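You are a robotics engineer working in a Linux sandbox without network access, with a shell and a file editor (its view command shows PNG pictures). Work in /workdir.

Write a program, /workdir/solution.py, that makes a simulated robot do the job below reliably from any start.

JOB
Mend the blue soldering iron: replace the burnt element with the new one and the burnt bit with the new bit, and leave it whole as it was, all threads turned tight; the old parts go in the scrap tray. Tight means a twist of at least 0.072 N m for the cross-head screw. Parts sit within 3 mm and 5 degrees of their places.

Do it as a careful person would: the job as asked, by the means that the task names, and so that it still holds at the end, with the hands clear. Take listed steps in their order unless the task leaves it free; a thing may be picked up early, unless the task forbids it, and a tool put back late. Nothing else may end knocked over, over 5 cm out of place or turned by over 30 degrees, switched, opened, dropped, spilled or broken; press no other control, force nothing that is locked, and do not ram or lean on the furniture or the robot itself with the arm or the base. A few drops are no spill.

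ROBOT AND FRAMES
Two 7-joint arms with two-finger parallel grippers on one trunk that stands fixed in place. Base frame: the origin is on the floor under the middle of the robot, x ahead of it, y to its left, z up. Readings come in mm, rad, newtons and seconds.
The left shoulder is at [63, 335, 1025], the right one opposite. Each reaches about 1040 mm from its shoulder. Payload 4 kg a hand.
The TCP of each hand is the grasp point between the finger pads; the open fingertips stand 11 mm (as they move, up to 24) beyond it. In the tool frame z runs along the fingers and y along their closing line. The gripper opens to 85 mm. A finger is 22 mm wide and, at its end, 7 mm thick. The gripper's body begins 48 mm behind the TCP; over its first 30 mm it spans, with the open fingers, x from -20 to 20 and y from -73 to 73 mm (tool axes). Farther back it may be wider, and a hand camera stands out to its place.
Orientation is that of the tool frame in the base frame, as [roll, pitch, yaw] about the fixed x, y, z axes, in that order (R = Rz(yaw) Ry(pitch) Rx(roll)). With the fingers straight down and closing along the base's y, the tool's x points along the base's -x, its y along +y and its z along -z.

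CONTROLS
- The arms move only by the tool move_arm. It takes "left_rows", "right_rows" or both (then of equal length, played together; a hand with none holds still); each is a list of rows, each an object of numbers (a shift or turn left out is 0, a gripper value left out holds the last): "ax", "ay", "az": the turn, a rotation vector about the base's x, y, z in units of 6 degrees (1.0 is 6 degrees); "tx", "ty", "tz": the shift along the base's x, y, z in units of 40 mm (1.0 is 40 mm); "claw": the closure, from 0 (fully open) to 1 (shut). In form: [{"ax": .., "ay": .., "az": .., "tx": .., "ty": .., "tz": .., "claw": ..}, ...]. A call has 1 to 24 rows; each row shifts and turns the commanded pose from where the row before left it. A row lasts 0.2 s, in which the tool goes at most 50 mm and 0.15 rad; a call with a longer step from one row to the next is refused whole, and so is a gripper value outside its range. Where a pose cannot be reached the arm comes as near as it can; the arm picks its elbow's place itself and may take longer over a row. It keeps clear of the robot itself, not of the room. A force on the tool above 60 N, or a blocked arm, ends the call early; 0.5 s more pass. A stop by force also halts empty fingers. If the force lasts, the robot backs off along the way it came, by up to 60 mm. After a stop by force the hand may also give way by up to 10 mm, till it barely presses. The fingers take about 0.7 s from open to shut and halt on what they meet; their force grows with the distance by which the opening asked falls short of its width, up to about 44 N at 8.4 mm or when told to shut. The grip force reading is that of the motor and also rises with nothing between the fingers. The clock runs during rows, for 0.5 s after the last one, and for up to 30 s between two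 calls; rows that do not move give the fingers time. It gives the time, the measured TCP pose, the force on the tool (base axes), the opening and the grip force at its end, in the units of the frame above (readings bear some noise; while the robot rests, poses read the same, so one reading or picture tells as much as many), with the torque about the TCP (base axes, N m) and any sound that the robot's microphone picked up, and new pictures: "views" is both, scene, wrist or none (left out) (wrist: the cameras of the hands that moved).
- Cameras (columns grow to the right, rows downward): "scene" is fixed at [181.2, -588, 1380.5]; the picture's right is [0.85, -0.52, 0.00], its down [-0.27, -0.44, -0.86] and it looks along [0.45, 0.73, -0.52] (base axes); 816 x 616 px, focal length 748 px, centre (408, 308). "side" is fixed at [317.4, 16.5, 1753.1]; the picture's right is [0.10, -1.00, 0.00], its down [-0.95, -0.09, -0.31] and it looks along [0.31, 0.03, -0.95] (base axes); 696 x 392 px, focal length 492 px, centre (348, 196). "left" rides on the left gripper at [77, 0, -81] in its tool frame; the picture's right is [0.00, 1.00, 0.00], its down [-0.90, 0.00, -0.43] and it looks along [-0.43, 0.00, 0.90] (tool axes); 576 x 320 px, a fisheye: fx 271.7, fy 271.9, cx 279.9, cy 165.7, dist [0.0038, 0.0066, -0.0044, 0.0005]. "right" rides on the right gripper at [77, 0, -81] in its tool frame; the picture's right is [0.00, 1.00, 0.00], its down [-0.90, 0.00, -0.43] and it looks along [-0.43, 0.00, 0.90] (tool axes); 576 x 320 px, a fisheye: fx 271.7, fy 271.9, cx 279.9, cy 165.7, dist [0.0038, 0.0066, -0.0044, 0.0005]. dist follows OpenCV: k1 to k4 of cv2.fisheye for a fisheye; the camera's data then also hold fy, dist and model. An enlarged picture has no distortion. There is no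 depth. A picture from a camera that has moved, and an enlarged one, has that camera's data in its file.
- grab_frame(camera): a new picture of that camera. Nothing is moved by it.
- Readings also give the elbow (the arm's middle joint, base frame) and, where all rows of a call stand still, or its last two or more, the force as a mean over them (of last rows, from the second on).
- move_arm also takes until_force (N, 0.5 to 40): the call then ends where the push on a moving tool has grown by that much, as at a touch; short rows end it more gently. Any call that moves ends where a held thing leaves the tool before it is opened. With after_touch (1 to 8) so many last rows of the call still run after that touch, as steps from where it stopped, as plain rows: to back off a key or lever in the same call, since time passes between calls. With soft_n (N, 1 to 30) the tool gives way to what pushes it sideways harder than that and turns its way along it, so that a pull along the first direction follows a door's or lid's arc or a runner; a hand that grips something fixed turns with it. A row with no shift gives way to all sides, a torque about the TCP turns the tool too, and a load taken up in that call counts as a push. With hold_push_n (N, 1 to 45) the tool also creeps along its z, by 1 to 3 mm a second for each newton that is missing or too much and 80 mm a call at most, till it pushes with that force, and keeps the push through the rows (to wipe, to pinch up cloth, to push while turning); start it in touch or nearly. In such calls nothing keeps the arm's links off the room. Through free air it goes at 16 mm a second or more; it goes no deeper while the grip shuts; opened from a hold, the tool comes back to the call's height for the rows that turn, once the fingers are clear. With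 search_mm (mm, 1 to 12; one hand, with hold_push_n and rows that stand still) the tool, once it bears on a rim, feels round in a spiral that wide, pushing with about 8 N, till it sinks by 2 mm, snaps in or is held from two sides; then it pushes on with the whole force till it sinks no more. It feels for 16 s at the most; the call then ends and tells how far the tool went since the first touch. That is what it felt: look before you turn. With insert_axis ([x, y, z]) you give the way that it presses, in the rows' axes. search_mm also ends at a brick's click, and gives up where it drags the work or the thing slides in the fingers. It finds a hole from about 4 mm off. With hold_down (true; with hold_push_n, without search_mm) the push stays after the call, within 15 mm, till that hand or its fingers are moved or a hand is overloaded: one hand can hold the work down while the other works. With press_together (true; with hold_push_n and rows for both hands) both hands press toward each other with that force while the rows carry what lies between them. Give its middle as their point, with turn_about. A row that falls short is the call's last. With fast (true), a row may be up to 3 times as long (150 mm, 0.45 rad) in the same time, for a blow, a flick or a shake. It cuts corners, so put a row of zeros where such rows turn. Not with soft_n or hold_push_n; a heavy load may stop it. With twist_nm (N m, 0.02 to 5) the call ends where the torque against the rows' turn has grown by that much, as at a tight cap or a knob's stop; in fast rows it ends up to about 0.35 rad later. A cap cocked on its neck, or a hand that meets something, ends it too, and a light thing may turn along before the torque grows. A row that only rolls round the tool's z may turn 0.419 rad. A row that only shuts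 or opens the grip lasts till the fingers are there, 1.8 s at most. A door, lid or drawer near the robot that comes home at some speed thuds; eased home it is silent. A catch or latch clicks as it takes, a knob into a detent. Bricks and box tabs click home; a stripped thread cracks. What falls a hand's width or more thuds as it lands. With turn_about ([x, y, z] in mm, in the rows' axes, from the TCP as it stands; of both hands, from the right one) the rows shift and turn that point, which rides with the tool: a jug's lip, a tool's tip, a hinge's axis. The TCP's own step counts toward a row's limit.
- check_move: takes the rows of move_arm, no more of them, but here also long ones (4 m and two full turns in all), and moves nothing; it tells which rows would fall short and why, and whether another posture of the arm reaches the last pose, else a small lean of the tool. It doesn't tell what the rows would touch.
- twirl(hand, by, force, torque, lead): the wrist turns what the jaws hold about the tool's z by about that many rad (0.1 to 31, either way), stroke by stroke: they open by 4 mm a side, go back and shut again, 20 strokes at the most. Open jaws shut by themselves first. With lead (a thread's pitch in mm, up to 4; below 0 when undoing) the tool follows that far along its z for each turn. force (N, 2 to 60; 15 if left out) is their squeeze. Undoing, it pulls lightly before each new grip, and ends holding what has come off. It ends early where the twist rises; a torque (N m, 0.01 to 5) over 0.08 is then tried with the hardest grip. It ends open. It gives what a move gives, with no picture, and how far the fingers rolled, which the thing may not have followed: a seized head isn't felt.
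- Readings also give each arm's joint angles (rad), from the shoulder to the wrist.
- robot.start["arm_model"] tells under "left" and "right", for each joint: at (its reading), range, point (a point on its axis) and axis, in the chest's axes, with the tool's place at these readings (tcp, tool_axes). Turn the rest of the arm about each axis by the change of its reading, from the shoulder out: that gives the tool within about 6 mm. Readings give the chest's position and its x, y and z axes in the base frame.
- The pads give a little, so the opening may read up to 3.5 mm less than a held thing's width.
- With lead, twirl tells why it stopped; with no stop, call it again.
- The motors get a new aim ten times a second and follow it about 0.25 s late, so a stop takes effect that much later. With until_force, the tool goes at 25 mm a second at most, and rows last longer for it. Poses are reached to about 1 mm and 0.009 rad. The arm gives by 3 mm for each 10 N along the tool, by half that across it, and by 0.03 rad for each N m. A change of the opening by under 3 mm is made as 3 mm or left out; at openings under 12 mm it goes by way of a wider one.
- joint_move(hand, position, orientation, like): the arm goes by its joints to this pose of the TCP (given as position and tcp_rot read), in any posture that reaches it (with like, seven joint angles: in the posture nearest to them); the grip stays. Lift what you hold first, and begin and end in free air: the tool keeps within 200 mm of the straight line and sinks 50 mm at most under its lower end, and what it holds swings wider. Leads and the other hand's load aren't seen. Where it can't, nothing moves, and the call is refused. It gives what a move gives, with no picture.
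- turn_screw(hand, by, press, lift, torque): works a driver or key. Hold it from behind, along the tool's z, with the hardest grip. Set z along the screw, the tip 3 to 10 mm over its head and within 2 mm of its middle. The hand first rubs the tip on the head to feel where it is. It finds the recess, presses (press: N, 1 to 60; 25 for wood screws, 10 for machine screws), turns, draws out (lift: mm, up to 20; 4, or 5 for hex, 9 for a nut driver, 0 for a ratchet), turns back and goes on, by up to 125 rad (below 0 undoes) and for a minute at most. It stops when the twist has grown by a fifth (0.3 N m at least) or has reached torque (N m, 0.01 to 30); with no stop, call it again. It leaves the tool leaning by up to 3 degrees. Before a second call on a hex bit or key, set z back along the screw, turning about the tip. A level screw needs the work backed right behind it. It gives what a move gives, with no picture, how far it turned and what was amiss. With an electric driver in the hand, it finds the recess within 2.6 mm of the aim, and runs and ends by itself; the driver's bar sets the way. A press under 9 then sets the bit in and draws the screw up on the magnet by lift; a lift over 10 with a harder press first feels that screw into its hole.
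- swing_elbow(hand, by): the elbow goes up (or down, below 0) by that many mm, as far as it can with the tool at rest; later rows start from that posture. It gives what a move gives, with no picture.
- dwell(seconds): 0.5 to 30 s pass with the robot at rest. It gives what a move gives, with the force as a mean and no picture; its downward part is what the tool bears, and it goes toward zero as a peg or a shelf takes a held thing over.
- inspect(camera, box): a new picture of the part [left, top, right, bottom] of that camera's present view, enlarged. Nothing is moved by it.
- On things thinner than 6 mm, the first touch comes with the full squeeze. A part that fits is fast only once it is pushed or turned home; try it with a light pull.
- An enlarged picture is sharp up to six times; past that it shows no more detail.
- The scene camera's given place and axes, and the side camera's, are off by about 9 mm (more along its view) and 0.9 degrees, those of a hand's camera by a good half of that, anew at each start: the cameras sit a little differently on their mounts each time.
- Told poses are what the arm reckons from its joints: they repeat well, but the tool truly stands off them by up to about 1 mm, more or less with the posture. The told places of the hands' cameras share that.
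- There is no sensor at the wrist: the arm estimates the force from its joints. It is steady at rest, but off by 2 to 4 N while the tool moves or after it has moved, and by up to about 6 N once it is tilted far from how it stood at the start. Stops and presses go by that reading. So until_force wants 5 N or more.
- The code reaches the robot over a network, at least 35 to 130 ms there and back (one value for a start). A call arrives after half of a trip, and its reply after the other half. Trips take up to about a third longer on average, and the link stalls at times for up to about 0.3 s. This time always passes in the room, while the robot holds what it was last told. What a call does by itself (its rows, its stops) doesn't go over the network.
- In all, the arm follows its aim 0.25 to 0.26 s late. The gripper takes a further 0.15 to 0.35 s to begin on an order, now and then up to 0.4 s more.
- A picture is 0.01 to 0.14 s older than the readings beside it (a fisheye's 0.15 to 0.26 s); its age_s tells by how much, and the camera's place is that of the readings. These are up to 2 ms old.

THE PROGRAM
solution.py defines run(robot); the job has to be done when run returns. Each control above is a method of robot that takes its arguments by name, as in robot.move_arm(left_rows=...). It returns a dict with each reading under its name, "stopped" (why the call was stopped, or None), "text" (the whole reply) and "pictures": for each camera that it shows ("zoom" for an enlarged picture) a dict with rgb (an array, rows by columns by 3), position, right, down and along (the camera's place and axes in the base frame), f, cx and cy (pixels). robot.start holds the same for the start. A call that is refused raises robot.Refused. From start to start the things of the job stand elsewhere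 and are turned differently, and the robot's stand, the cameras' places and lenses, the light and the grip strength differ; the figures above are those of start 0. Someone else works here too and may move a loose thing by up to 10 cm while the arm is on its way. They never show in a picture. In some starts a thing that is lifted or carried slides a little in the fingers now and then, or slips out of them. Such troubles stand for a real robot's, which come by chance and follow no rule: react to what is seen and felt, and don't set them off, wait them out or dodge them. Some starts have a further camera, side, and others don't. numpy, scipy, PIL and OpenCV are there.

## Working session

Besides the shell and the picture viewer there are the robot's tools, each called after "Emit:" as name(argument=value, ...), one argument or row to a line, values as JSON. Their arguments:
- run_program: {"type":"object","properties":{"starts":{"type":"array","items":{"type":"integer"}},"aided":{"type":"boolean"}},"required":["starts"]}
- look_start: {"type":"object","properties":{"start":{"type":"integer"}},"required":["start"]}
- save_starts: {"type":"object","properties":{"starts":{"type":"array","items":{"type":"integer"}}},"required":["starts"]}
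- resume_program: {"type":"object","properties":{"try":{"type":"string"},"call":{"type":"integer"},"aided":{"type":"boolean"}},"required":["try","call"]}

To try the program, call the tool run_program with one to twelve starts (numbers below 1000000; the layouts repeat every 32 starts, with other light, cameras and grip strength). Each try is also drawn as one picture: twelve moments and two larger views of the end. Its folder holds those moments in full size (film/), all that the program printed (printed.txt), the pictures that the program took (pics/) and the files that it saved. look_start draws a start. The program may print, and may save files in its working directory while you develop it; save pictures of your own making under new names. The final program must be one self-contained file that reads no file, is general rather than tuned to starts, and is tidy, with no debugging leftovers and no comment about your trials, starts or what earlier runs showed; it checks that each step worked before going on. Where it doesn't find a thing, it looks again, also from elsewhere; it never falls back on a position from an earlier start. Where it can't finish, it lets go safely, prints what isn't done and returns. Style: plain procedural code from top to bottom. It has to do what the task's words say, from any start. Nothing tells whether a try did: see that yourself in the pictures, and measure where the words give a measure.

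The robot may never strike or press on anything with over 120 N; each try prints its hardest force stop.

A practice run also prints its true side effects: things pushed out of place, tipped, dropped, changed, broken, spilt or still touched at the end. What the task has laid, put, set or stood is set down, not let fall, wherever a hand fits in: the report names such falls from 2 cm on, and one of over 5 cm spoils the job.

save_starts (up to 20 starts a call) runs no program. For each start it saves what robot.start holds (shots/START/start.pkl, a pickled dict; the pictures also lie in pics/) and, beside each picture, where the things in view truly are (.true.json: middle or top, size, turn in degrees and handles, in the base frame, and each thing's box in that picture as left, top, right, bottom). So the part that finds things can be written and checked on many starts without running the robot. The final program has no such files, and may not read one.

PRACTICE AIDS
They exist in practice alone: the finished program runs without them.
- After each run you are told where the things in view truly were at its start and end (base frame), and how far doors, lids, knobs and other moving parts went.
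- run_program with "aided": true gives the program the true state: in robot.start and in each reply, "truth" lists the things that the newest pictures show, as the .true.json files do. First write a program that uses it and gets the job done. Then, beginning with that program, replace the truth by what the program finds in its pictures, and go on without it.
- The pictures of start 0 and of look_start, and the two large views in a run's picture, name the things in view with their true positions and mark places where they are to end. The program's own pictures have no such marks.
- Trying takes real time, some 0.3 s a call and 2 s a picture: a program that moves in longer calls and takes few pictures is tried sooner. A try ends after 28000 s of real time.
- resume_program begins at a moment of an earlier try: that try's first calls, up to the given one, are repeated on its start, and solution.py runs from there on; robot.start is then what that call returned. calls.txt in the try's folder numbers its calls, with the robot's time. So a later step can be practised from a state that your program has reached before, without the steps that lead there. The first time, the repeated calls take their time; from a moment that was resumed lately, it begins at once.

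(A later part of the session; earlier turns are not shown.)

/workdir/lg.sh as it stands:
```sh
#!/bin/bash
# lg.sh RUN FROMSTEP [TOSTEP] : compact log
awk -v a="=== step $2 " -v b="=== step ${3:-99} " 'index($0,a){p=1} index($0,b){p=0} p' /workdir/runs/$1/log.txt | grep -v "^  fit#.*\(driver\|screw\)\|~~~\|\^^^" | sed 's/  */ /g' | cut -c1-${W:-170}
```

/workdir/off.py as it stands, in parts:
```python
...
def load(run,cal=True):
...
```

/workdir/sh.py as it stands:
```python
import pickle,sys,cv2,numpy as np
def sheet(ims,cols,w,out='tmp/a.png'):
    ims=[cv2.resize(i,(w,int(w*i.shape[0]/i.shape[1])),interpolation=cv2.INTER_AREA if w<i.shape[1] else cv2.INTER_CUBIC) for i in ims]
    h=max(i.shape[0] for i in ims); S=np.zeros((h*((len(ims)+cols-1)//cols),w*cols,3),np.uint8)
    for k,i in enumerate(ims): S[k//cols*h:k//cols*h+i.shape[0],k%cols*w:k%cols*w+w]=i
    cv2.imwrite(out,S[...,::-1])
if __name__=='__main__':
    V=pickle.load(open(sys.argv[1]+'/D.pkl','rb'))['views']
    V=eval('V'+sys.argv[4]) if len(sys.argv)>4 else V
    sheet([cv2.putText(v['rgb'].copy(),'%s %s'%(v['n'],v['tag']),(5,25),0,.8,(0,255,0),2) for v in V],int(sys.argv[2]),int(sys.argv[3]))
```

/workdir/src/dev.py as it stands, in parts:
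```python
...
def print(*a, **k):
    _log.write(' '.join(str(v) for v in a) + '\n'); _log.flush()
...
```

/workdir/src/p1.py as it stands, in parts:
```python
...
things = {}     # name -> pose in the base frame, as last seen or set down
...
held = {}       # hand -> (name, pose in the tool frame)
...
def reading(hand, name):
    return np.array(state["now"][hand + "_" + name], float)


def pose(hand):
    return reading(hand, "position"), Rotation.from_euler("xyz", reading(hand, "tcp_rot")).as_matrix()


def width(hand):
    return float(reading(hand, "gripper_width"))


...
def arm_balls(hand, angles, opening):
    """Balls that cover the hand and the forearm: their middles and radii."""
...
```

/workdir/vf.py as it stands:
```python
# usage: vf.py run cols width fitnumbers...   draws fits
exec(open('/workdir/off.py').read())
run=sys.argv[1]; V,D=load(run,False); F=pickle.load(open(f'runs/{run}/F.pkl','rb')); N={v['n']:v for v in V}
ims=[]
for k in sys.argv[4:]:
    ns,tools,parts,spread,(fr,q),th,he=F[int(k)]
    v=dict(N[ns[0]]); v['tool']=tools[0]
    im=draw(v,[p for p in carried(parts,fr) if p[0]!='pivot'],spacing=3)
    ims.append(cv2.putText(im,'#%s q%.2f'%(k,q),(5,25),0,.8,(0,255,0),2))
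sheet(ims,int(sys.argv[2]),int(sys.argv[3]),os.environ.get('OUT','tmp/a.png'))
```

```bash
cd /workdir; for i in 0 1 3; do echo "=== $i"; ls runs/023_start$i | tr '\n' ' '; cat runs/023_start$i/printed.txt | tail -5; tail -3 runs/023_start$i/calls.txt | cut -c1-200; ./lg.sh 023_start$i 2 | tail -8; done; ./lg.sh 023_start2 2
```

```text
=== 0
calls.txt cp0.pkl cp1.pkl cp2.pkl film film.png log.txt pics printed.txt solution.py 125 289.8 s move_arm
126 306.6 s move_arm
127 310.6 s inspect
 watch -> -0.02 tip [ -1.1 -0.4 163.19] grip [-0.71 -1.5 2.19]
 stroke -> (0,1.57) t 237.4 q7 2.379 TRUE [603.0, 120.0, 882.0] [873.0, 892.0] tilt 0 yaw 106.0
 watch -> 0.14 tip [ -3.13 -0.36 163.46] grip [-0.96 -1.49 2.48]
 stroke -> (0,1.71) t 253.7 q7 2.363 TRUE [603.0, 120.0, 883.0] [873.0, 892.0] tilt 0 yaw 16.0
 watch -> 0.80 tip [ -4.16 -0.33 163.46] grip [-0.73 -1.5 2.5 ]
 stroke -> (0,1.72) t 270.8 q7 2.367 TRUE [603.0, 120.0, 884.0] [874.0, 893.0] tilt 0 yaw -74.0
 watch -> 1.38 tip [ -4.85 -0.35 163.71] grip [-0.88 -1.47 2.77]
 stroke -> (0,1.68) t 306.6 q7 2.356 TRUE [603.0, 120.0, 884.0] [875.0, 894.0] tilt 0 yaw -165.0
=== 1
calls.txt cp0.pkl cp1.pkl cp2.pkl film film.png log.txt pics printed.txt solution.py 176 406.9 s inspect
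177 407.8 s inspect
178 408.7 s inspect
drive -> True 
>drive (second screw,1) c 170 t 392.4
 take_stations -> [[-1. 0.09 0. ]
 [ 0.09 1. -0. ]
 [-0. 0. -1. ]] lean 0.0
 fit#37 v [174] ['iron', 'element'] q 0.85 d [-0.02 -0.11 -1.82] [-0. -0. 0.36]
 fit#38 v [176] ['iron', 'element'] q 0.88 d [-0.13 0.26 0.98] [-0. -0. 0.17]
 fit#39 v [177] ['iron', 'element'] q 0.84 d [-1. -0.06 1.47] [0. 0. 0.06]
=== 3
calls.txt cp0.pkl cp1.pkl cp2.pkl film film.png log.txt pics printed.txt solution.py solution.py:1295: UserWarning: Gimbal lock detected. Setting third angle to zero since it is not possible to uniquely determine all angles.
  try: return _begin(hand, routes, opening, skip, extra)
272 686.7 s move_arm
273 692.6 s move_arm
274 699.8 s inspect
 watch -> 1.14 tip [-11.9 -0.41 159.74] grip [-2.11 -0.1 -0.97]
 stroke -> (0,1.22) t 634.7 q7 2.531 TRUE [686.0, 51.0, 884.0] [874.0, 893.0] tilt 0 yaw -6.0
 watch -> 1.72 tip [ -5.4 -0.38 158.5 ] grip [-0.76 -0.06 -2.44]
 stroke -> (0,1.42) t 652.3 q7 2.574 TRUE [686.0, 51.0, 884.0] [875.0, 894.0] tilt 0 yaw -96.0
 watch -> 2.35 tip [ -6.5 -0.3 160.71] grip [-1.4 0.01 -0.21]
 stroke -> (0,3.80) t 673.5 q7 2.557 TRUE [686.0, 51.0, 885.0] [875.0, 894.0] tilt 0 yaw 174.0
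 watch -> 2.94 tip [ -9.85 -0.33 155.25] grip [-2.5 -0.02 -5.58]
 stroke -> (0,1.39) t 692.6 q7 2.531 TRUE [686.0, 51.0, 886.0] [876.0, 895.0] tilt 0 yaw 83.0
=== step 2 undoing the screws call 54 t 142.7 real 201
>take (driver) c 54 t 142.7
 choose_grip -> (right,(90,86,(0,0,13))) 
 fit#5 v [57] ['driver'] q 0.58 d [-0.31 -0.25 0.72] [ 0.09 -0.45 0.21]
 search driver (<[ 531.9 -314.4 759.3] z[-0.16 0.99 -0.05]>,0.61)
 grip_and_lift -> True w 27.2 F [-0.3 0.7 -0.7]
take -> right 
>pass_driver (right) c 62 t 154.4
 fit#6 v [65] ['pivot', 'driver'] q 0.61 d [ 0.01 -0.12 2.84] [ 0.36 -1.94 0.12]
 fit#7 v [68] ['driver'] q 0.73 d [ 0.8 0.48 -1.48] [-0.39 -0.8 -0. ]
>drive (first screw,1) c 72 t 179.6
 take_stations -> [[-1. -0.09 0.04]
 [-0.09 1. -0.02]
 [-0.04 -0.03 -1. ]] lean 2.5
 fit#8 v [81] ['iron', 'element'] q 0.84 d [ 0.1 -1.14 -0.46] [-0. 0. -0.19]
 fit#9 v [83] ['iron', 'element'] q 0.82 d [0.49 0.25 0.3 ] [-0. -0. 0.02]
 fit#10 v [84] ['iron', 'element'] q 0.75 d [-0.72 0.65 0.35] [ 0. -0. -0.09]
 watch -> -0.11 tip [ 0.07 -0.88 164.53] grip [0.02 0.01 3.53]
 watch -> -0.13 tip [ 0.06 -1.07 164.53] grip [ 0.01 -0.62 3.53]
 watch -> -0.12 tip [ 0.7 -1.02 164.69] grip [ 0.73 -0.62 3.69]
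 stroke -> (0,3.18) t 226.2 q7 2.417 TRUE [603.0, 20.0, 882.0] [873.0, 892.0] tilt 0 yaw 101.0
 watch -> 0.35 tip [ 0.8 -1.03 164.49] grip [ 0.3 -0.62 3.5 ]
 stroke -> (0,2.55) t 243.1 q7 2.414 TRUE [603.0, 20.0, 883.0] [873.0, 892.0] tilt 0 yaw 11.0
 watch -> 0.86 tip [ 0.32 -1.04 164.29] grip [ 0.2 -0.59 3.29]
 stroke -> (0,2.15) t 258.5 q7 2.416 TRUE [603.0, 20.0, 884.0] [874.0, 893.0] tilt 0 yaw -84.0
 watch -> 1.59 tip [ 0.26 -1.06 163.98] grip [ 0.57 -0.59 2.99]
 stroke -> (0,2.18) t 306.6 q7 2.407 TRUE [603.0, 20.0, 884.0] [875.0, 894.0] tilt 0 yaw -174.0
 watch -> 2.15 tip [ 0.38 -1.07 164.33] grip [ 0.49 -0.6 3.34]
 stroke -> (0,2.57) t 324.6 q7 2.417 TRUE [603.0, 20.0, 885.0] [875.0, 894.0] tilt 0 yaw 95.0
 watch -> 2.50 tip [ 0.58 -1.1 164.03] grip [ 0.54 -0.61 3.03]
 stroke -> (0,1.93) t 341.7 q7 2.409 TRUE [603.0, 20.0, 885.0] [876.0, 895.0] tilt 0 yaw 5.0
 watch -> 3.16 tip [ 1. -1.09 164.36] grip [ 0.3 -0.62 3.36]
 stroke -> (0,2.32) t 359.1 q7 2.403 TRUE [603.0, 20.0, 886.0] [876.0, 895.0] tilt 0 yaw -86.0
 watch -> 4.17 tip [ 1.18 -1.1 163.64] grip [ 0.62 -0.61 2.65]
 stroke -> (0,1.83) t 378.4 q7 2.417 TRUE [603.0, 20.0, 887.0] [877.0, 896.0] tilt 0 yaw -175.0
 watch -> 4.68 tip [ 0.14 -1.04 164.37] grip [ 0.76 -0.57 3.37]
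 stroke -> (0,3.02) t 397.1 q7 2.412 TRUE [603.0, 20.0, 887.0] [877.0, 896.0] tilt 0 yaw 101.0
 watch -> 4.89 tip [ 0.34 -1.04 164.63] grip [ 0.38 -0.59 3.63]
 stroke -> (0,3.50) t 416.4 q7 2.421 TRUE [603.0, 20.0, 887.0] [877.0, 896.0] tilt 0 yaw 8.0
 watch -> 4.71 tip [ 3.55 -1.07 160.58] grip [ 1.64 -0.61 -0.41]
drive -> True 
>drive (second screw,1) c 168 t 420.2
 take_stations -> [[-0.99 0.09 0.08]
 [ 0.08 1. -0.04]
 [-0.08 -0.04 -1. ]] lean 5.0
 fit#37 v [171] ['iron', 'element'] q 0.84 d [-0.49 -0.21 -0.29] [-0. -0. -0.03]
 fit#38 v [173] ['iron', 'element'] q 0.90 d [ 0.37 0.05 -0.6 ] [-0. -0. 0.04]
 fit#39 v [174] ['iron', 'element'] q 0.72 d [-0.7 1.05 1.01] [ 0. -0. -0.06]
 watch -> 0.56 tip [ 3.2 -1.07 161.78] grip [ 1.64 -0.62 0.79]
 watch -> 0.42 tip [ 3.2 0.37 161.8 ] grip [ 1.62 -0.25 0.81]
 watch -> 0.54 tip [ 3.38 0.36 162.36] grip [ 0.56 -0.24 1.38]
 stroke -> (0,3.62) t 486.6 q7 2.578 TRUE [636.0, 1.0, 883.0] [873.0, 892.0] tilt 0 yaw 174.0
 watch -> 0.75 tip [ 5.89 0.33 159.28] grip [ 1.5 -0.24 -1.66]
 stroke -> (0,2.44) t 505.6 q7 2.567 TRUE [636.0, 1.0, 883.0] [874.0, 893.0] tilt 0 yaw 82.0
 watch -> 1.27 tip [ 5.44 0.32 159.65] grip [ 2.48 -0.23 -1.33]
 stroke -> (0,2.96) t 525.2 q7 2.597 TRUE [636.0, 1.0, 884.0] [874.0, 893.0] tilt 0 yaw -98.0
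 watch -> 1.64 tip [ 5.9 0.3 159.7] grip [ 1.48 -0.21 -1.24]
 stroke -> (0,3.09) t 542.5 q7 2.569 TRUE [636.0, 1.0, 884.0] [875.0, 894.0] tilt 0 yaw 173.0
 watch -> 2.29 tip [ 0.22 0.34 157.26] grip [ 1.36 -0.23 -3.74]
 stroke -> (0,2.76) t 559.9 q7 2.536 TRUE [636.0, 1.0, 885.0] [875.0, 894.0] tilt 0 yaw 84.0
 watch -> 2.77 tip [ 0.4 0.35 157.67] grip [ 0.71 -0.21 -3.33]
 stroke -> (0,3.29) t 579.3 q7 2.555 TRUE [636.0, 1.0, 885.0] [876.0, 895.0] tilt 0 yaw -7.0
 watch -> 3.29 tip [ 0.11 0.31 157.13] grip [ 1.03 -0.24 -3.86]
 stroke -> (0,2.38) t 596.6 q7 2.55 TRUE [636.0, 1.0, 886.0] [876.0, 895.0] tilt 0 yaw -98.0
 watch -> 3.96 tip [ -0.27 0.25 156.88] grip [ 1.39 -0.28 -4.11]
 stroke -> (0,2.29) t 614.3 q7 2.583 TRUE [636.0, 1.0, 887.0] [877.0, 896.0] tilt 0 yaw 174.0
 watch -> 4.63 tip [ 0.3 0.23 157.42] grip [ 0.48 -0.25 -3.58]
 stroke -> (0,3.20) t 632.6 q7 2.557 TRUE [636.0, 1.0, 887.0] [877.0, 896.0] tilt 0 yaw 85.0
 watch -> 4.82 tip [ 0.21 0.21 156.69] grip [ 1.07 -0.26 -4.31]
 stroke -> (0,2.75) t 652.4 q7 2.557 TRUE [636.0, 1.0, 887.0] [877.0, 896.0] tilt 0 yaw -5.0
 watch -> 4.51 tip [ 0.11 0.26 157.37] grip [-0.03 -0.2 -3.63]
drive -> True 
>drive (third screw,1) c 259 t 656.5
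 take_stations -> [[-0.42 -0.9 0.07]
 [-0.9 0.42 -0.1 ]
 [ 0.06 -0.11 -0.99]] lean 7.0
 fit#66 v [269] ['iron', 'element'] q 0.74 d [ 0.76 -0.13 -2.09] [-0. -0. 0.43]
 fit#67 v [271] ['iron', 'element'] q 0.80 d [-0.27 0.76 0.12] [-0. -0. -0.09]
 fit#68 v [272] ['iron', 'element'] q 0.76 d [-1.18 0.96 2.69] [-0. -0. -0.22]
 watch -> -0.01 tip [ -0. 0.27 159.15] grip [-0.41 -0.19 -1.85]
 watch -> -0.07 tip [ 0.01 0.02 159.13] grip [-0.41 -0.14 -1.87]
 watch -> 0.44 tip [ -0.21 0.02 159.24] grip [-0.16 -0.13 -1.76]
 stroke -> (0,3.57) t 746.1 q7 1.456 TRUE [636.0, 39.0, 882.0] [873.0, 892.0] tilt 0 yaw 153.0
 watch -> 0.69 tip [ 0.09 0.05 159.18] grip [-0.03 -0.13 -1.82]
 stroke -> (0,3.01) t 764.6 q7 1.461 TRUE [636.0, 39.0, 883.0] [874.0, 893.0] tilt 0 yaw 63.0
 watch -> 1.08 tip [ 0.23 0.08 159.09] grip [ 0.07 -0.1 -1.91]
 stroke -> (0,2.58) t 785.0 q7 1.468 TRUE [636.0, 39.0, 884.0] [874.0, 893.0] tilt 0 yaw -27.0
 watch -> 1.67 tip [ 0.46 0.09 158.64] grip [ 0.16 -0.08 -2.36]
 stroke -> (0,2.27) t 803.6 q7 1.449 TRUE [636.0, 39.0, 884.0] [875.0, 894.0] tilt 0 yaw -116.0
 watch -> 2.38 tip [ 0.56 0.12 158.96] grip [ 0.14 -0.08 -2.04]
 stroke -> (0,2.59) t 821.1 q7 1.463 TRUE [636.0, 39.0, 885.0] [875.0, 894.0] tilt 0 yaw 153.0
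 watch -> 2.76 tip [ 0.44 0.12 159.07] grip [ 0.06 -0.09 -1.93]
 stroke -> (0,2.73) t 841.0 q7 1.45 TRUE [636.0, 39.0, 885.0] [876.0, 895.0] tilt 0 yaw 63.0
 watch -> 3.50 tip [ 0.5 0.1 157.99] grip [ 0.39 -0.1 -3.01]
 stroke -> (0,1.86) t 858.7 q7 1.459 TRUE [636.0, 39.0, 886.0] [877.0, 896.0] tilt 0 yaw -27.0
 watch -> 4.20 tip [ 0.41 0.1 159.21] grip [ 0.05 -0.09 -1.79]
 stroke -> (0,3.12) t 877.6 q7 1.466 TRUE [636.0, 39.0, 887.0] [877.0, 896.0] tilt 0 yaw -118.0
 watch -> 4.69 tip [ 0.36 0.09 158.51] grip [ 0.15 -0.09 -2.49]
 stroke -> (0,2.89) t 897.2 q7 1.449 TRUE [636.0, 39.0, 887.0] [877.0, 896.0] tilt 0 yaw 155.0
 watch -> 4.62 tip [ 0.58 0.08 159.32] grip [ 0.15 -0.1 -1.68]
drive -> True 
>pass_driver (left) c 351 t 901.4
 fit#93 v [363] ['pivot', 'driver'] q 0.56 d [-1.07 0.67 -0.11] [0.54 1.08 0.06]
 fit#94 v [365] ['driver'] q 0.61 d [-2.89 0.63 -4.87] [ 0.57 -0.16 0. ]
>deliver c 371 t 955.1
 fit#95 v [373] ['pivot', 'driver'] q 0.75 d [1.25 0.17 0.11] [ 0.06 -1.35 -0.23]
 STOP 375 move_arm stopped in row 10 (right hand): TOUCH
deliver -> <[ 531.9 -314.7 764.8] z[-0.16 0.99 -0.04]> 
=== step 3 taking out the first screw call 378 t 980.3 real 2275
>take (first screw,(<[ 736.3 -114.9 753.1] z[-0. 0. 1.]>)) c 378 t 980.3
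 choose_grip -> (right,(74,11.50,(-11.70,0,22.10))) 
 fit#96 v [384] ['iron', 'element'] q 0.79 d [-1.37 0.77 3.13] [-0. -0. -0.13]
 fit#97 v [384] ['screw'] q 0.57 d [ 0.21 -0.1 -0.11] [-0.12 0.22 0. ]
 grip_and_lift -> True w 8.8 F [-0.2 -3.9 -2.2]
take -> right 
>deliver c 389 t 1004.6
 fit#98 v [393] ['rack'] q 0.92 d [ 0.22 0.36 -0.47] [-0. -0. 0.15]
 search rack (<[ 738. -175. 740.3] z[0. 0. 1.]>,0.92)
 fit#99 v [394] ['pivot', 'screw'] q 0.45 d [ 1.4 0.07 -0.26] [-0.05 -2.38 -0.24]
 STOP 399 move_arm stopped in row 8 (right hand): TOUCH
 lower_into -> True foot-goal [0.66 0.55 0.9 ] F [-0.2 -3.6 -0.9] TRUE [739.0, -114.0, 762.0] [752.0, 771.0] tilt 3 yaw 8.0
deliver -> <[ 736.6 -115.1 752.7] z[0. 0. 1.]> 
fit#100 v [402] ['rack', 'screw'] q 0.85 d [-0.23 0.27 -0.04] [ 0. -0. -0.27]
search rack (<[ 738.4 -174.8 740.1] z[-0. 0. 1.]>,0.85)
fit#101 v [402] ['screw'] q 0.46 d [-0.22 0.47 0.22] [-0.77 -0.71 -0. ]
=== step 4 taking out the second screw call 405 t 1038.0 real 2344
>take (second screw,(<[ 737.7 -144.8 752.6] z[-0. 0. 1.]>)) c 405 t 1038.0
 choose_grip -> (right,(74,11.50,(-11.70,0,22.10))) 
 fit#102 v [409] ['iron', 'element'] q 0.80 d [ 0.61 -0.37 0.31] [-0. 0. -0.69]
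 fit#103 v [409] ['screw'] q 0.61 d [-0.12 0.05 -0.41] [-0.57 -0.58 0. ]
 grip_and_lift -> True w 8.8 F [-1. -0.9 -2.2]
take -> right 
>deliver c 414 t 1056.2
 fit#104 v [416] ['rack', 'screw'] q 0.70 d [ 0.03 0.9 -0.13] [ 0. 0. -0.09]
 search rack (<[ 737.8 -109.5 740.6] z[ 0. -0. 1.]>,0.23)
 fit#105 v [417] ['pivot', 'screw'] q 0.46 d [-0.49 -0.12 0.51] [ 0.08 -3.17 0.17]
 STOP 424 move_arm stopped in row 8 (right hand): TOUCH
 lower_into -> True foot-goal [ 0.92 -0.28 0.57] F [-3. -2.5 4.7] TRUE [740.0, -145.0, 763.0] [754.0, 773.0] tilt 3 yaw -48.0
deliver -> <[ 738.7 -144.8 752.5] z[-0. 0. 1.]> 
fit#106 v [428] ['rack', 'screw'] q 0.71 d [-1.65 1.51 0.29] [-0. 0. -0.55]
search rack (<[ 740.7 -164.3 740.1] z[-0. 0. 1.]>,0.61)
fit#107 v [428] ['screw'] q 0.45 d [ 0.3 0.13 -0.38] [ 0.06 -0.07 -0. ]
=== step 5 taking out the third screw call 430 t 1084.2 real 2405
>take (third screw,(<[ 740.7 -173.1 752.8] z[-0. -0. 1.]>)) c 430 t 1084.2
 choose_grip -> (left,(74,11.50,(-11.70,0,22.10))) 
 fit#108 v [434] ['iron', 'element'] q 0.80 d [ 0.71 -0.35 -0.53] [-0. -0. 0.38]
 fit#109 v [434] ['screw'] q 0.59 d [-0.24 0.01 -0.02] [-0.02 -0.07 -0. ]
 grip_and_lift -> True w 8.8 F [ 0.7 -1.8 0.1]
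take -> left 
>deliver c 440 t 1102.6
 fit#110 v [444] ['rack', 'screw'] q 0.78 d [ 0.14 1. -0.36] [-0. -0. -0.04]
 search rack (<[ 741.7 -172.9 740.2] z[0. 0. 1.]>,0.73)
 fit#111 v [445] ['pivot', 'screw'] q 0.64 d [-1.31 0.12 2.32] [ 0.06 -0.59 -0.26]
 lower_into -> True foot-goal [ 0.09 0.88 -2.01] F [ 1.3 -0.8 2.5] TRUE [741.0, -171.0, 762.0] [752.0, 771.0] tilt 0 yaw 178.0
deliver -> <[ 741.7 -173.3 752.4] z[-0. 0. 1.]> 
fit#112 v [453] ['rack', 'screw'] q 0.60 d [-2.15 0.25 0.63] [ 0. -0. 0.05]
search rack (<[ 742. -171.8 740.3] z[0. 0. 1.]>,0.63)
fit#113 v [453] ['screw'] q 0.46 d [-0.26 0.14 -1.07] [ 0.22 -0.21 0. ]
=== step 6 scrapping the burnt element call 455 t 1130.3 real 2467
>take (old element,(<[ 650.5 -364.2 782.3] z[ 0.95 -0.21 -0.23]>,<[ 744.6 -384.6 782.3] z[-0.95 0.21 -0.23]>)) c 455 t 1130.3
 choose_grip -> (right,(80,65,(0,0,15))) 
 fit#114 v [459] ['iron', 'element'] q 0.86 d [-1.06 0.13 0.65] [ 0. -0. 0.03]
 fit#115 v [459] ['element'] q 0.85 d [ 0.01 -0.2 0.34] [ 0.23 -0.06 -0.26]
 grip_and_lift -> True w 18.0 F [ 0.3 -2.8 -3.2]
take -> right 
>deliver c 465 t 1151.0
 fit#116 v [470] ['tray', 'bit'] q 0.46 d [-1.37 -1.33 0.13] [-0. -0. 1.65]
 search tray (<[ 691.4 -397.4 736.9] z[ 0. -0. 1.]>,0.76)
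 fit#117 v [471] ['pivot', 'element'] q 0.55 d [-2.18 -0.03 1.53] [-0.33 0.62 0.1 ]
 STOP 473 move_arm stopped in row 11 (right hand): TOUCH
deliver -> <[ 741.3 -392.4 782.4] z[-0.96 0.18 -0.23]> 
fit#118 v [476] ['tray', 'bit'] q 0.40 d [ 1.53 0.82 -0.05] [-0. 0. 0.06]
search tray (<[ 693.1 -396.8 736.8] z[0. 0. 1.]>,0.46)
>hunt (old element,[ 741.32 -392.44 782.43]) c 476 t 1175.4
 search element (<[ 779.5 -393.7 775.5] z[-0.93 0.16 -0.32]>,0.49)
 search element (<[ 494.3 -246.8 775.6] z[-0.73 -0.65 -0.22]>,0.43)
 search element (<[ 740.2 -389. 775. ] z[-0.96 0.14 -0.24]>,0.68)
=== step 7 fitting the new element call 492 t 1238.3 real 2595
>take (new element,(<[624.2 19.7 870.3] z[-0. 0. 1.]>)) c 492 t 1238.3
 choose_grip -> (left,(70,32,(0,0,15))) 
 fit#119 v [496] ['element'] q 0.13 d [1.78 0.99 0.29] [ 0. -0. -9.44]
 search element (<[420.1 149.6 774.3] z[ 0.89 -0.29 -0.34]>,0.33)
 >hunt (new element,[526.83 129.61 738.92]) c 496 t 1247.0
 search element (<[423.8 151.7 772.5] z[ 0.94 -0.22 -0.26]>,0.61)
 choose_grip -> (left,(75,32,(0,0,15))) 
 fit#120 v [510] ['element'] q 0.65 d [0.24 1.24 0.31] [-0.6 -0.73 -1.13]
 search element (<[423.3 153. 771.5] z[ 0.95 -0.21 -0.22]>,0.66)
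 fit#121 v [510] ['element'] q 0.65 d [-0. 0. -0.] [0. 0. 0.]
 grip_and_lift -> True w 18.0 F [ 0.2 0.1 -2.8]
take -> left 
>deliver c 516 t 1300.6
 fit#122 v [522] ['iron'] q 0.77 d [ 0.91 -0.03 -1.36] [-0. -0. 0.16]
 fit#123 v [523] ['pivot', 'element'] q 0.72 d [-0.74 0.02 0.46] [ 0.18 1.19 -0.19]
 lower_into -> True foot-goal [ 0.55 -0.77 0.24] F [-0.5 2. 6.1] TRUE [625.0, 19.0, 919.0] [869.0, 969.0] tilt 1 yaw 30.0
deliver -> <[625.1 19.7 869. ] z[-0. 0. 1.]> 
fit#124 v [531] ['iron', 'element'] q 0.79 d [-0.52 -0.12 0.72] [-0. 0. -0.38]
fit#125 v [531] ['element'] q 0.82 d [ 0.05 -0.08 -0.05] [-0.11 -0.22 0.07]
=== step 8 putting in the third screw call 534 t 1341.4 real 2714
>take (third screw,(<[635.7 38.6 877.7] z[-0. 0. 1.]>)) c 534 t 1341.4
 choose_grip -> (left,(74,11.50,(-11.70,0,22.10))) 
 fit#126 v [538] ['rack', 'screw'] q 0.68 d [ 0.67 -0.14 -0.17] [-0. 0. -0.12]
 search rack (<[ 741.8 -171.8 740.4] z[ 0. -0. 1.]>,0.68)
 fit#127 v [538] ['screw'] q 0.51 d [-0.04 -0.13 -0.42] [ 0.78 0.06 -0. ]
 grip_and_lift -> True w 9.2 F [-0.5 -1.2 -1.6]
take -> left 
>deliver c 545 t 1364.5
 fit#128 v [548] ['iron', 'element'] q 0.45 d [ 0.41 -0.16 -0.15] [0. 0. 0.03]
 fit#129 v [549] ['pivot', 'screw'] q 0.59 d [0.51 0.14 2.19] [ 0.01 1.51 -0.34]
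 STOP 556 move_arm stopped in row 6 (left hand): TOUCH
 lower_into -> True foot-goal [-0.19 -0.45 -1.32] F [ 1.2 -1.7 2.6] TRUE [636.0, 39.0, 887.0] [877.0, 896.0] tilt 0 yaw 152.0
deliver -> <[636.1 38.4 877.6] z[-0. 0. 1.]> 
fit#130 v [559] ['iron', 'element'] q 0.76 d [ 0.16 -0.01 0.28] [0. 0. 0.28]
fit#131 v [559] ['screw'] q 0.64 d [-0.35 -0.02 -0.87] [0.74 0.87 0. ]
=== step 9 putting in the second screw call 561 t 1392.3 real 2791
>take (second screw,(<[636.2 0.4 877.8] z[-0. 0. 1.]>)) c 561 t 1392.3
 choose_grip -> (right,(74,11.50,(-11.70,0,22.10))) 
 fit#132 v [566] ['rack', 'screw'] q 0.85 d [ 2.17 -3.76 -0.09] [ 0. 0. -0.32]
 search rack (<[ 738.1 -174. 740.3] z[-0. -0. 1.]>,0.84)
 fit#133 v [566] ['screw'] q 0.52 d [ 0.06 -0.38 0.59] [ 0.09 -0.13 0. ]
 grip_and_lift -> True w 8.8 F [ 0.4 -2.9 -2.4]
take -> right 
>deliver c 573 t 1417.0
Traceback (most recent call last):
 File "solution.py", line 1329, in run
 step(*args)
 File "solution.py", line 1186, in carry
 goal = deliver(hand, host, seats, depth)
 File "solution.py", line 1269, in g
 try: r = f(*a, **k)
 File "solution.py", line 977, in deliver
 number, spin = choices[begin_route(hand, routes, OPENING[kind])]
 File "solution.py", line 1295, in begin_route
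 try: return _begin(hand, routes, opening, skip, extra)
 File "solution.py", line 312, in begin_route
 travel(hand, postures[best])
 File "solution.py", line 295, in travel
 raise Failed("no clear way for the %s arm" % hand)
<run_path>.Failed: no clear way for the right arm
```

```bash
cd /workdir && free -m; cat /sys/fs/cgroup/memory.max /sys/fs/cgroup/memory.events /sys/fs/cgroup/memory.peak 2>/dev/null; dmesg 2>/dev/null | tail -3; df -h /workdir | tail -1; du -sh runs; ls -la runs/023_start2/*.pkl | head -3; ./lg.sh 023_start3 2 | grep -v "^ fit" | tail -42 | cut -c1-100
```

```text
               total        used        free      shared  buff/cache   available
Mem:            3984         363        3401          13         438        3620
Swap:              0           0           0
/dev/vda        252G  2.7G   79G   4% /
1.1G	runs
-rw-r--r-- 1 agent agent 104796766 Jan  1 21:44 runs/023_start2/D.pkl
-rw-r--r-- 1 agent agent    110297 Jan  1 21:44 runs/023_start2/F.pkl
-rw-r--r-- 1 agent agent      2063 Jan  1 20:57 runs/023_start2/cp0.pkl
 watch -> 2.17 tip [ -6.76 -0.98 164.29] grip [-0.78 -0.59 3.41]
 stroke -> (0,2.53) t 304.9 q7 2.463 TRUE [653.0, 70.0, 885.0] [875.0, 894.0] tilt 0 yaw 98.0
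 watch -> 2.71 tip [ -8.17 -1.04 163.8 ] grip [-0.59 -0.63 2.98]
 stroke -> (0,1.96) t 324.8 q7 2.464 TRUE [653.0, 70.0, 885.0] [876.0, 895.0] tilt 0 yaw 8.0
 watch -> 3.36 tip [ -9.66 -1.04 163.71] grip [-0.74 -0.67 2.95]
 stroke -> (0,1.93) t 344.3 q7 2.45 TRUE [653.0, 70.0, 886.0] [876.0, 895.0] tilt 0 yaw -82.0
 watch -> 3.90 tip [-10.58 -1.05 164.01] grip [-0.74 -0.67 3.32]
 stroke -> (0,2.34) t 361.7 q7 2.442 TRUE [653.0, 70.0, 887.0] [877.0, 896.0] tilt 0 yaw -172.0
 watch -> 4.54 tip [-12.73 -1.06 163.77] grip [-0.69 -0.71 3.23]
drive -> False 
>pass_driver (left) c 160 t 365.2
>pass_driver (right) c 172 t 430.2
>drive (first screw,1) c 184 t 486.4
 take_stations -> [[-0.99 -0.09 0.08]
 [-0.09 1. -0.04]
 [-0.08 -0.04 -1. ]] lean 5.0
 watch -> 4.52 tip [ -1.16 -0.44 164.42] grip [ 0.27 -0.24 3.43]
 watch -> 4.67 tip [ -1.13 -0.02 164.45] grip [ 0.31 -0.1 3.46]
 watch -> 4.41 tip [ -1. -0.04 165.75] grip [-0.35 -0.1 4.75]
 stroke -> (0,2.91) t 539.6 q7 2.477 TRUE [653.0, 70.0, 887.0] [877.0, 896.0] tilt 0 yaw 96.0
 watch -> 4.72 tip [ -1.97 -0.11 163.5 ] grip [-0.53 -0.12 2.51]
 stroke -> (0,2.44) t 557.1 q7 2.459 TRUE [653.0, 70.0, 887.0] [877.0, 896.0] tilt 0 yaw 5.0
 watch -> 4.60 tip [ -2.31 -0.08 164.05] grip [-0.52 -0.11 3.06]
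drive -> True 
>drive (second screw,1) c 216 t 560.9
 take_stations -> [[-0.98 0.08 0.16]
 [ 0.09 1. 0. ]
 [-0.16 0.01 -0.99]] lean 9.0
 watch -> 0.48 tip [ -2.72 -0.13 164.02] grip [ 0.02 -0.12 3.04]
 watch -> 0.44 tip [ -2.71 -0.44 164.05] grip [ 0.03 -0.1 3.07]
 watch -> 0.59 tip [ -2.34 -0.41 163.95] grip [ 0.33 -0.11 2.97]
 stroke -> (0,2.43) t 599.8 q7 2.566 TRUE [686.0, 51.0, 883.0] [873.0, 892.0] tilt 0 yaw 175.0
 watch -> 0.76 tip [ -3.06 -0.44 163.58] grip [-0.2 -0.14 2.6 ]
 stroke -> (0,1.88) t 617.3 q7 2.588 TRUE [686.0, 51.0, 883.0] [874.0, 893.0] tilt 0 yaw 85.0
 watch -> 1.14 tip [-11.9 -0.41 159.74] grip [-2.11 -0.1 -0.97]
 stroke -> (0,1.22) t 634.7 q7 2.531 TRUE [686.0, 51.0, 884.0] [874.0, 893.0] tilt 0 yaw -6.0
 watch -> 1.72 tip [ -5.4 -0.38 158.5 ] grip [-0.76 -0.06 -2.44]
 stroke -> (0,1.42) t 652.3 q7 2.574 TRUE [686.0, 51.0, 884.0] [875.0, 894.0] tilt 0 yaw -96.0
 watch -> 2.35 tip [ -6.5 -0.3 160.71] grip [-1.4 0.01 -0.21]
 stroke -> (0,3.80) t 673.5 q7 2.557 TRUE [686.0, 51.0, 885.0] [875.0, 894.0] tilt 0 yaw 174.0
 watch -> 2.94 tip [ -9.85 -0.33 155.25] grip [-2.5 -0.02 -5.58]
 stroke -> (0,1.39) t 692.6 q7 2.531 TRUE [686.0, 51.0, 886.0] [876.0, 895.0] tilt 0 yaw 83.0
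```

View /workdir/runs/023_start2/film.png

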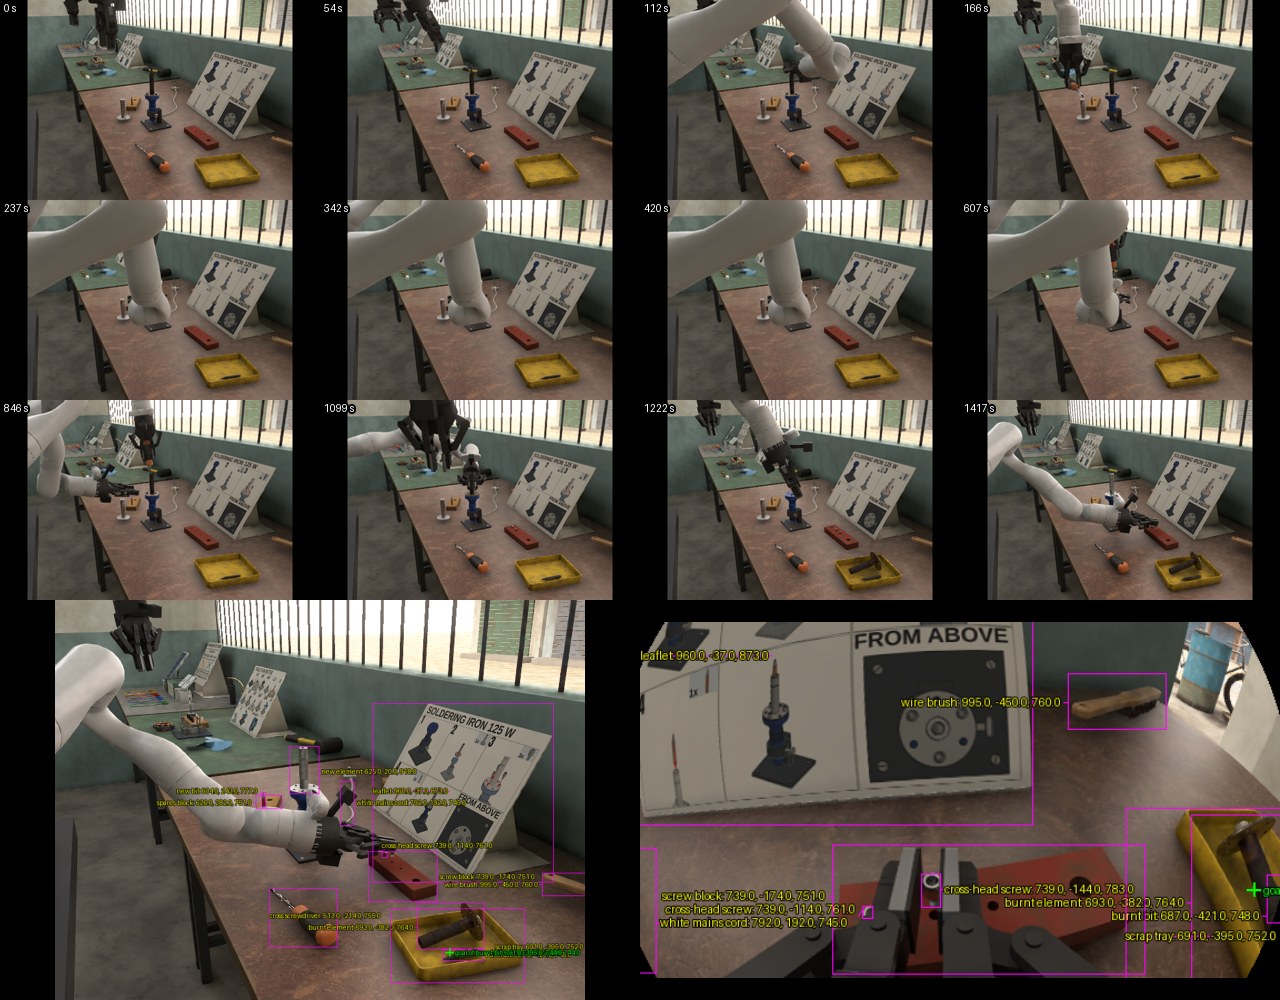

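```bash
cd /workdir && cat > th.py <<'E'
# truth history: th.py run name...
import pickle,sys,numpy as np
V=pickle.load(open(f'/workdir/runs/{sys.argv[1]}/D.pkl','rb'))['views']
for n in sys.argv[2:]:
    last=None
    for v in V:
        t=v['true'].get(n)
        if t:
            c=[(x.get('centre') or x.get('top'),x.get('yaw'),x.get('tilt')) for x in t]
            if c!=last: print(n,v['n'],v['tag'],c)
            last=c
E
python th.py 023_start2 'iron scrap' 'new element' 'screw block'; python vf.py 023_start2 3 450 128 116 118 119 122 123 99 105 129
```

```text
iron scrap 3 survey [([693.0, -386.0, 744.0], -103.0, None)]
iron scrap 53 1 [([694.0, -387.0, 744.0], -102.0, None)]
iron scrap 428 4 [([691.0, -395.0, 744.0], -101.0, None)]
new element 3 survey [([527.0, 131.0, 789.0], 70.0, 0)]
new element 496 7 [([471.0, 143.0, 760.0], 78.0, 104)]
new element 522 7 [([586.0, 85.0, 944.0], 30.0, 0)]
new element 531 7 [([625.0, 20.0, 918.0], 29.0, 0)]
screw block 19 survey [([739.0, -175.0, 751.0], -89.0, 0)]
screw block 402 3 [([740.0, -175.0, 751.0], -89.0, 0)]
screw block 428 4 [([741.0, -172.0, 751.0], -89.0, 0)]
screw block 548 8 [([739.0, -174.0, 751.0], -90.0, 0)]
```

View /workdir/tmp/a.png

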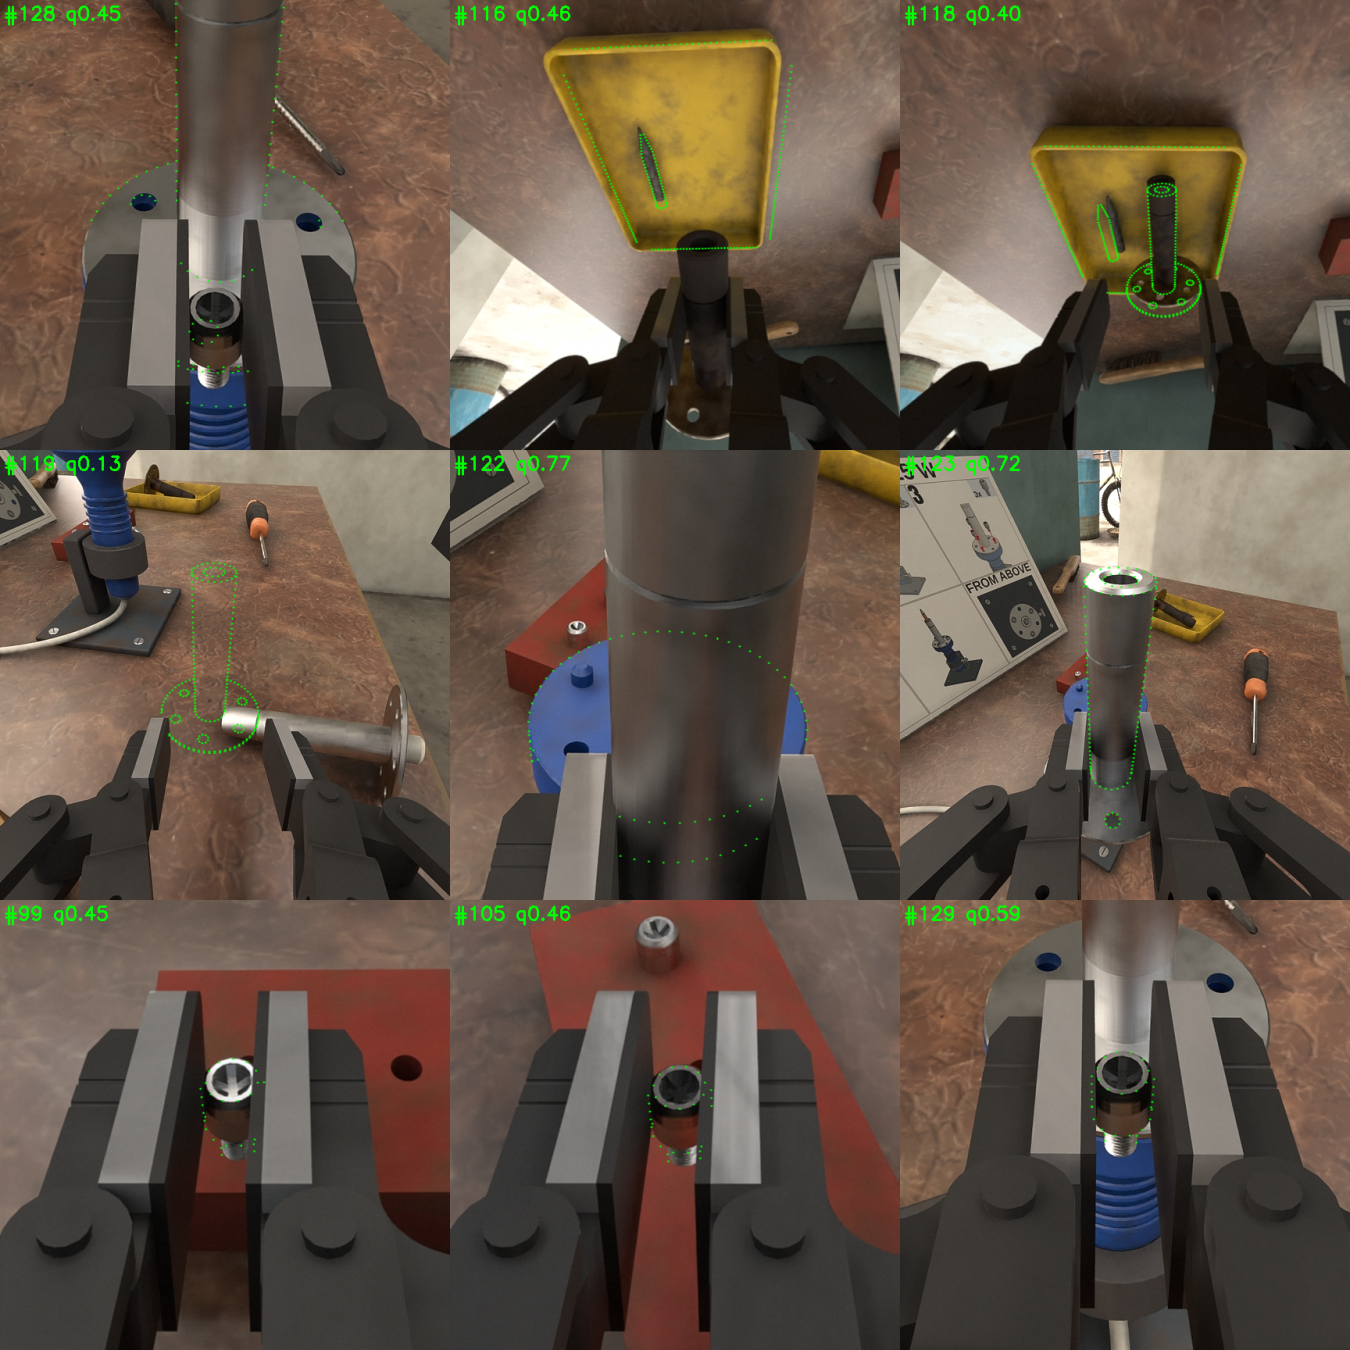

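```bash
cd /workdir && ls runs/023_start2/film | tr '\n' ' '; cat > t_balls.py <<'E'
exec(open('/workdir/off.py').read())
for p in ('p7','p8'): exec(open(f'/workdir/src/{p}.py').read())
V,D=load('023_start2',False); things.update(D['things']); held.update(D['held'])
S=pickle.load(open('shots/2/start.pkl','rb'))['pictures']['scene']
f=sorted(glob.glob('runs/023_start2/film/*'))[-1]; print(f)
im=cv2.resize(cv2.imread(sorted(glob.glob('runs/023_start2/film/*.png'))[int(sys.argv[1])]),None,fx=2,fy=2,interpolation=cv2.INTER_CUBIC); print(im.shape)
A=np.array([S[k] for k in('right','down','along')]); 
m,r=arm_balls('right',reading('right','joint angles')[None],width('right'))
for p,rr in zip(m[0],r):
    c=A@(p-S['position']); u=(c[:2]/c[2]*S['f']+(S['cx'],S['cy']))*2
    cv2.circle(im,tuple(int(x) for x in u),int(max(1,2*rr*S['f']/c[2])),(0,255,0),1)
cv2.imwrite('tmp/a.png',im[200:1000,0:1200])
print(reading('right','joint angles'),pose('right'))
N={v['n']:v for v in V}
for n in (394,417,428):
    v=N[n]; things.update(v['things']); t=v['tool']; print(n,t[0],t[1][:,2])
print(things['tray'])
E
python t_balls.py -1
```

```text
00_0s.png 01_54s.png 02_112s.png 03_166s.png 04_237s.png 05_342s.png 06_420s.png 07_607s.png 08_846s.png 09_1099s.png 10_1222s.png 11_1417s.png runs/023_start2/film/11_1417s.png
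(800, 1280, 3)
[ 1.1   1.34  0.79  1.84 -0.76 -0.65 -0.51] (array([ 720.2, -141.2,  803.8]), array([[ 0.26, -0.17,  0.95],
       [-0.05, -0.99, -0.17],
       [ 0.96,  0.  , -0.27]]))
394 [ 691.97 -115.49  805.93] [ 0.96  0.02 -0.28]
417 [ 723.74 -186.55  805.47] [ 0.3   0.91 -0.28]
428 [ 715.33 -214.1   791.1 ] [ 0.31  0.92 -0.23]
(array([ 694.61, -388.05,  736.75]), array([[ 0.98,  0.21,  0.  ],
       [-0.21,  0.98,  0.  ],
       [-0.  , -0.  ,  1.  ]]))
```

View /workdir/tmp/a.png

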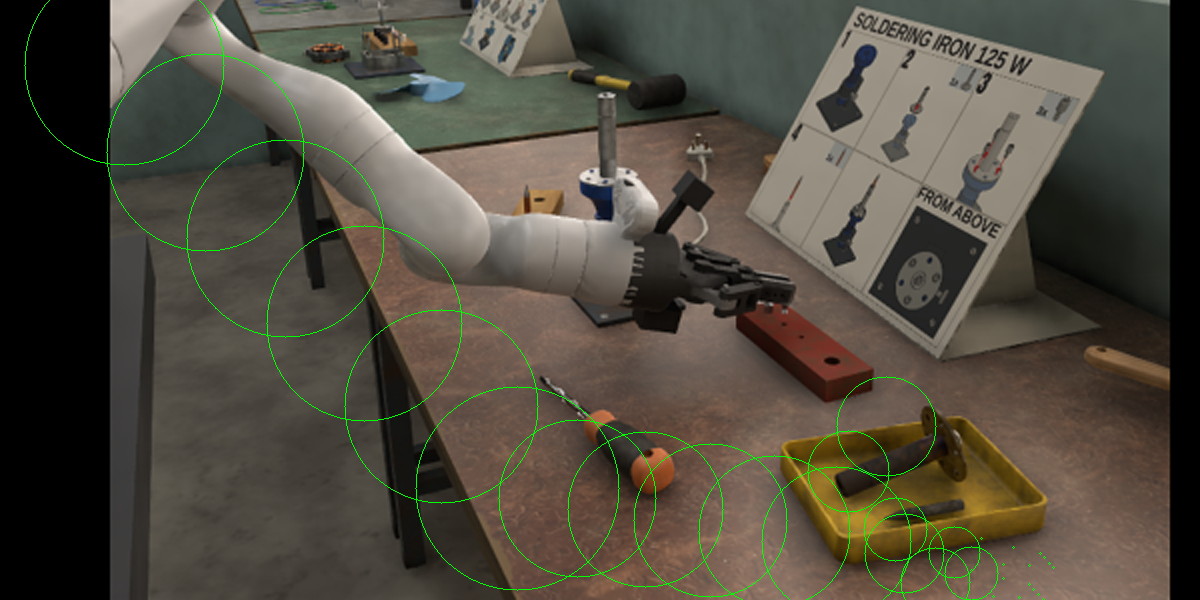

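```bash
cd /workdir && sed -i 's/u=(c\[:2\]\/c\[2\]\*S\[.f.\]+(S\[.cx.\],S\[.cy.\]))\*2/u=((c[:2]\/c[2]*S["f"]+(S["cx"],S["cy"]))*400\/616+(55,0))*4/; s/fx=2,fy=2/fx=4,fy=4/; s/int(max(1,2\*rr/int(max(1,4*400\/616*rr/; s/im\[200:1000,0:1200\]/im[600:1200,700:1750]/' t_balls.py && python t_balls.py -1 >/dev/null; ls runs/*/pics/*scene*.png | wc -l; ls runs
```

```text
38
002_start1
004_start0
005_start0
006_start0
007_start0
008_start0
009_start0
010_start1
010_start17
010_start20
010_start27
010_start5
010_start8
011_start0
012_start0
013_start0
014_start0
015_start0
016_start0
017_start0
017_start1
017_start2
017_start3
018_start0
019_start0
020_start0
020_start1
020_start20
020_start7
021_start0
021_start1
021_start2
021_start3
022_start0
022_start1
022_start2
022_start3
023_start0
023_start1
023_start2
023_start3
```

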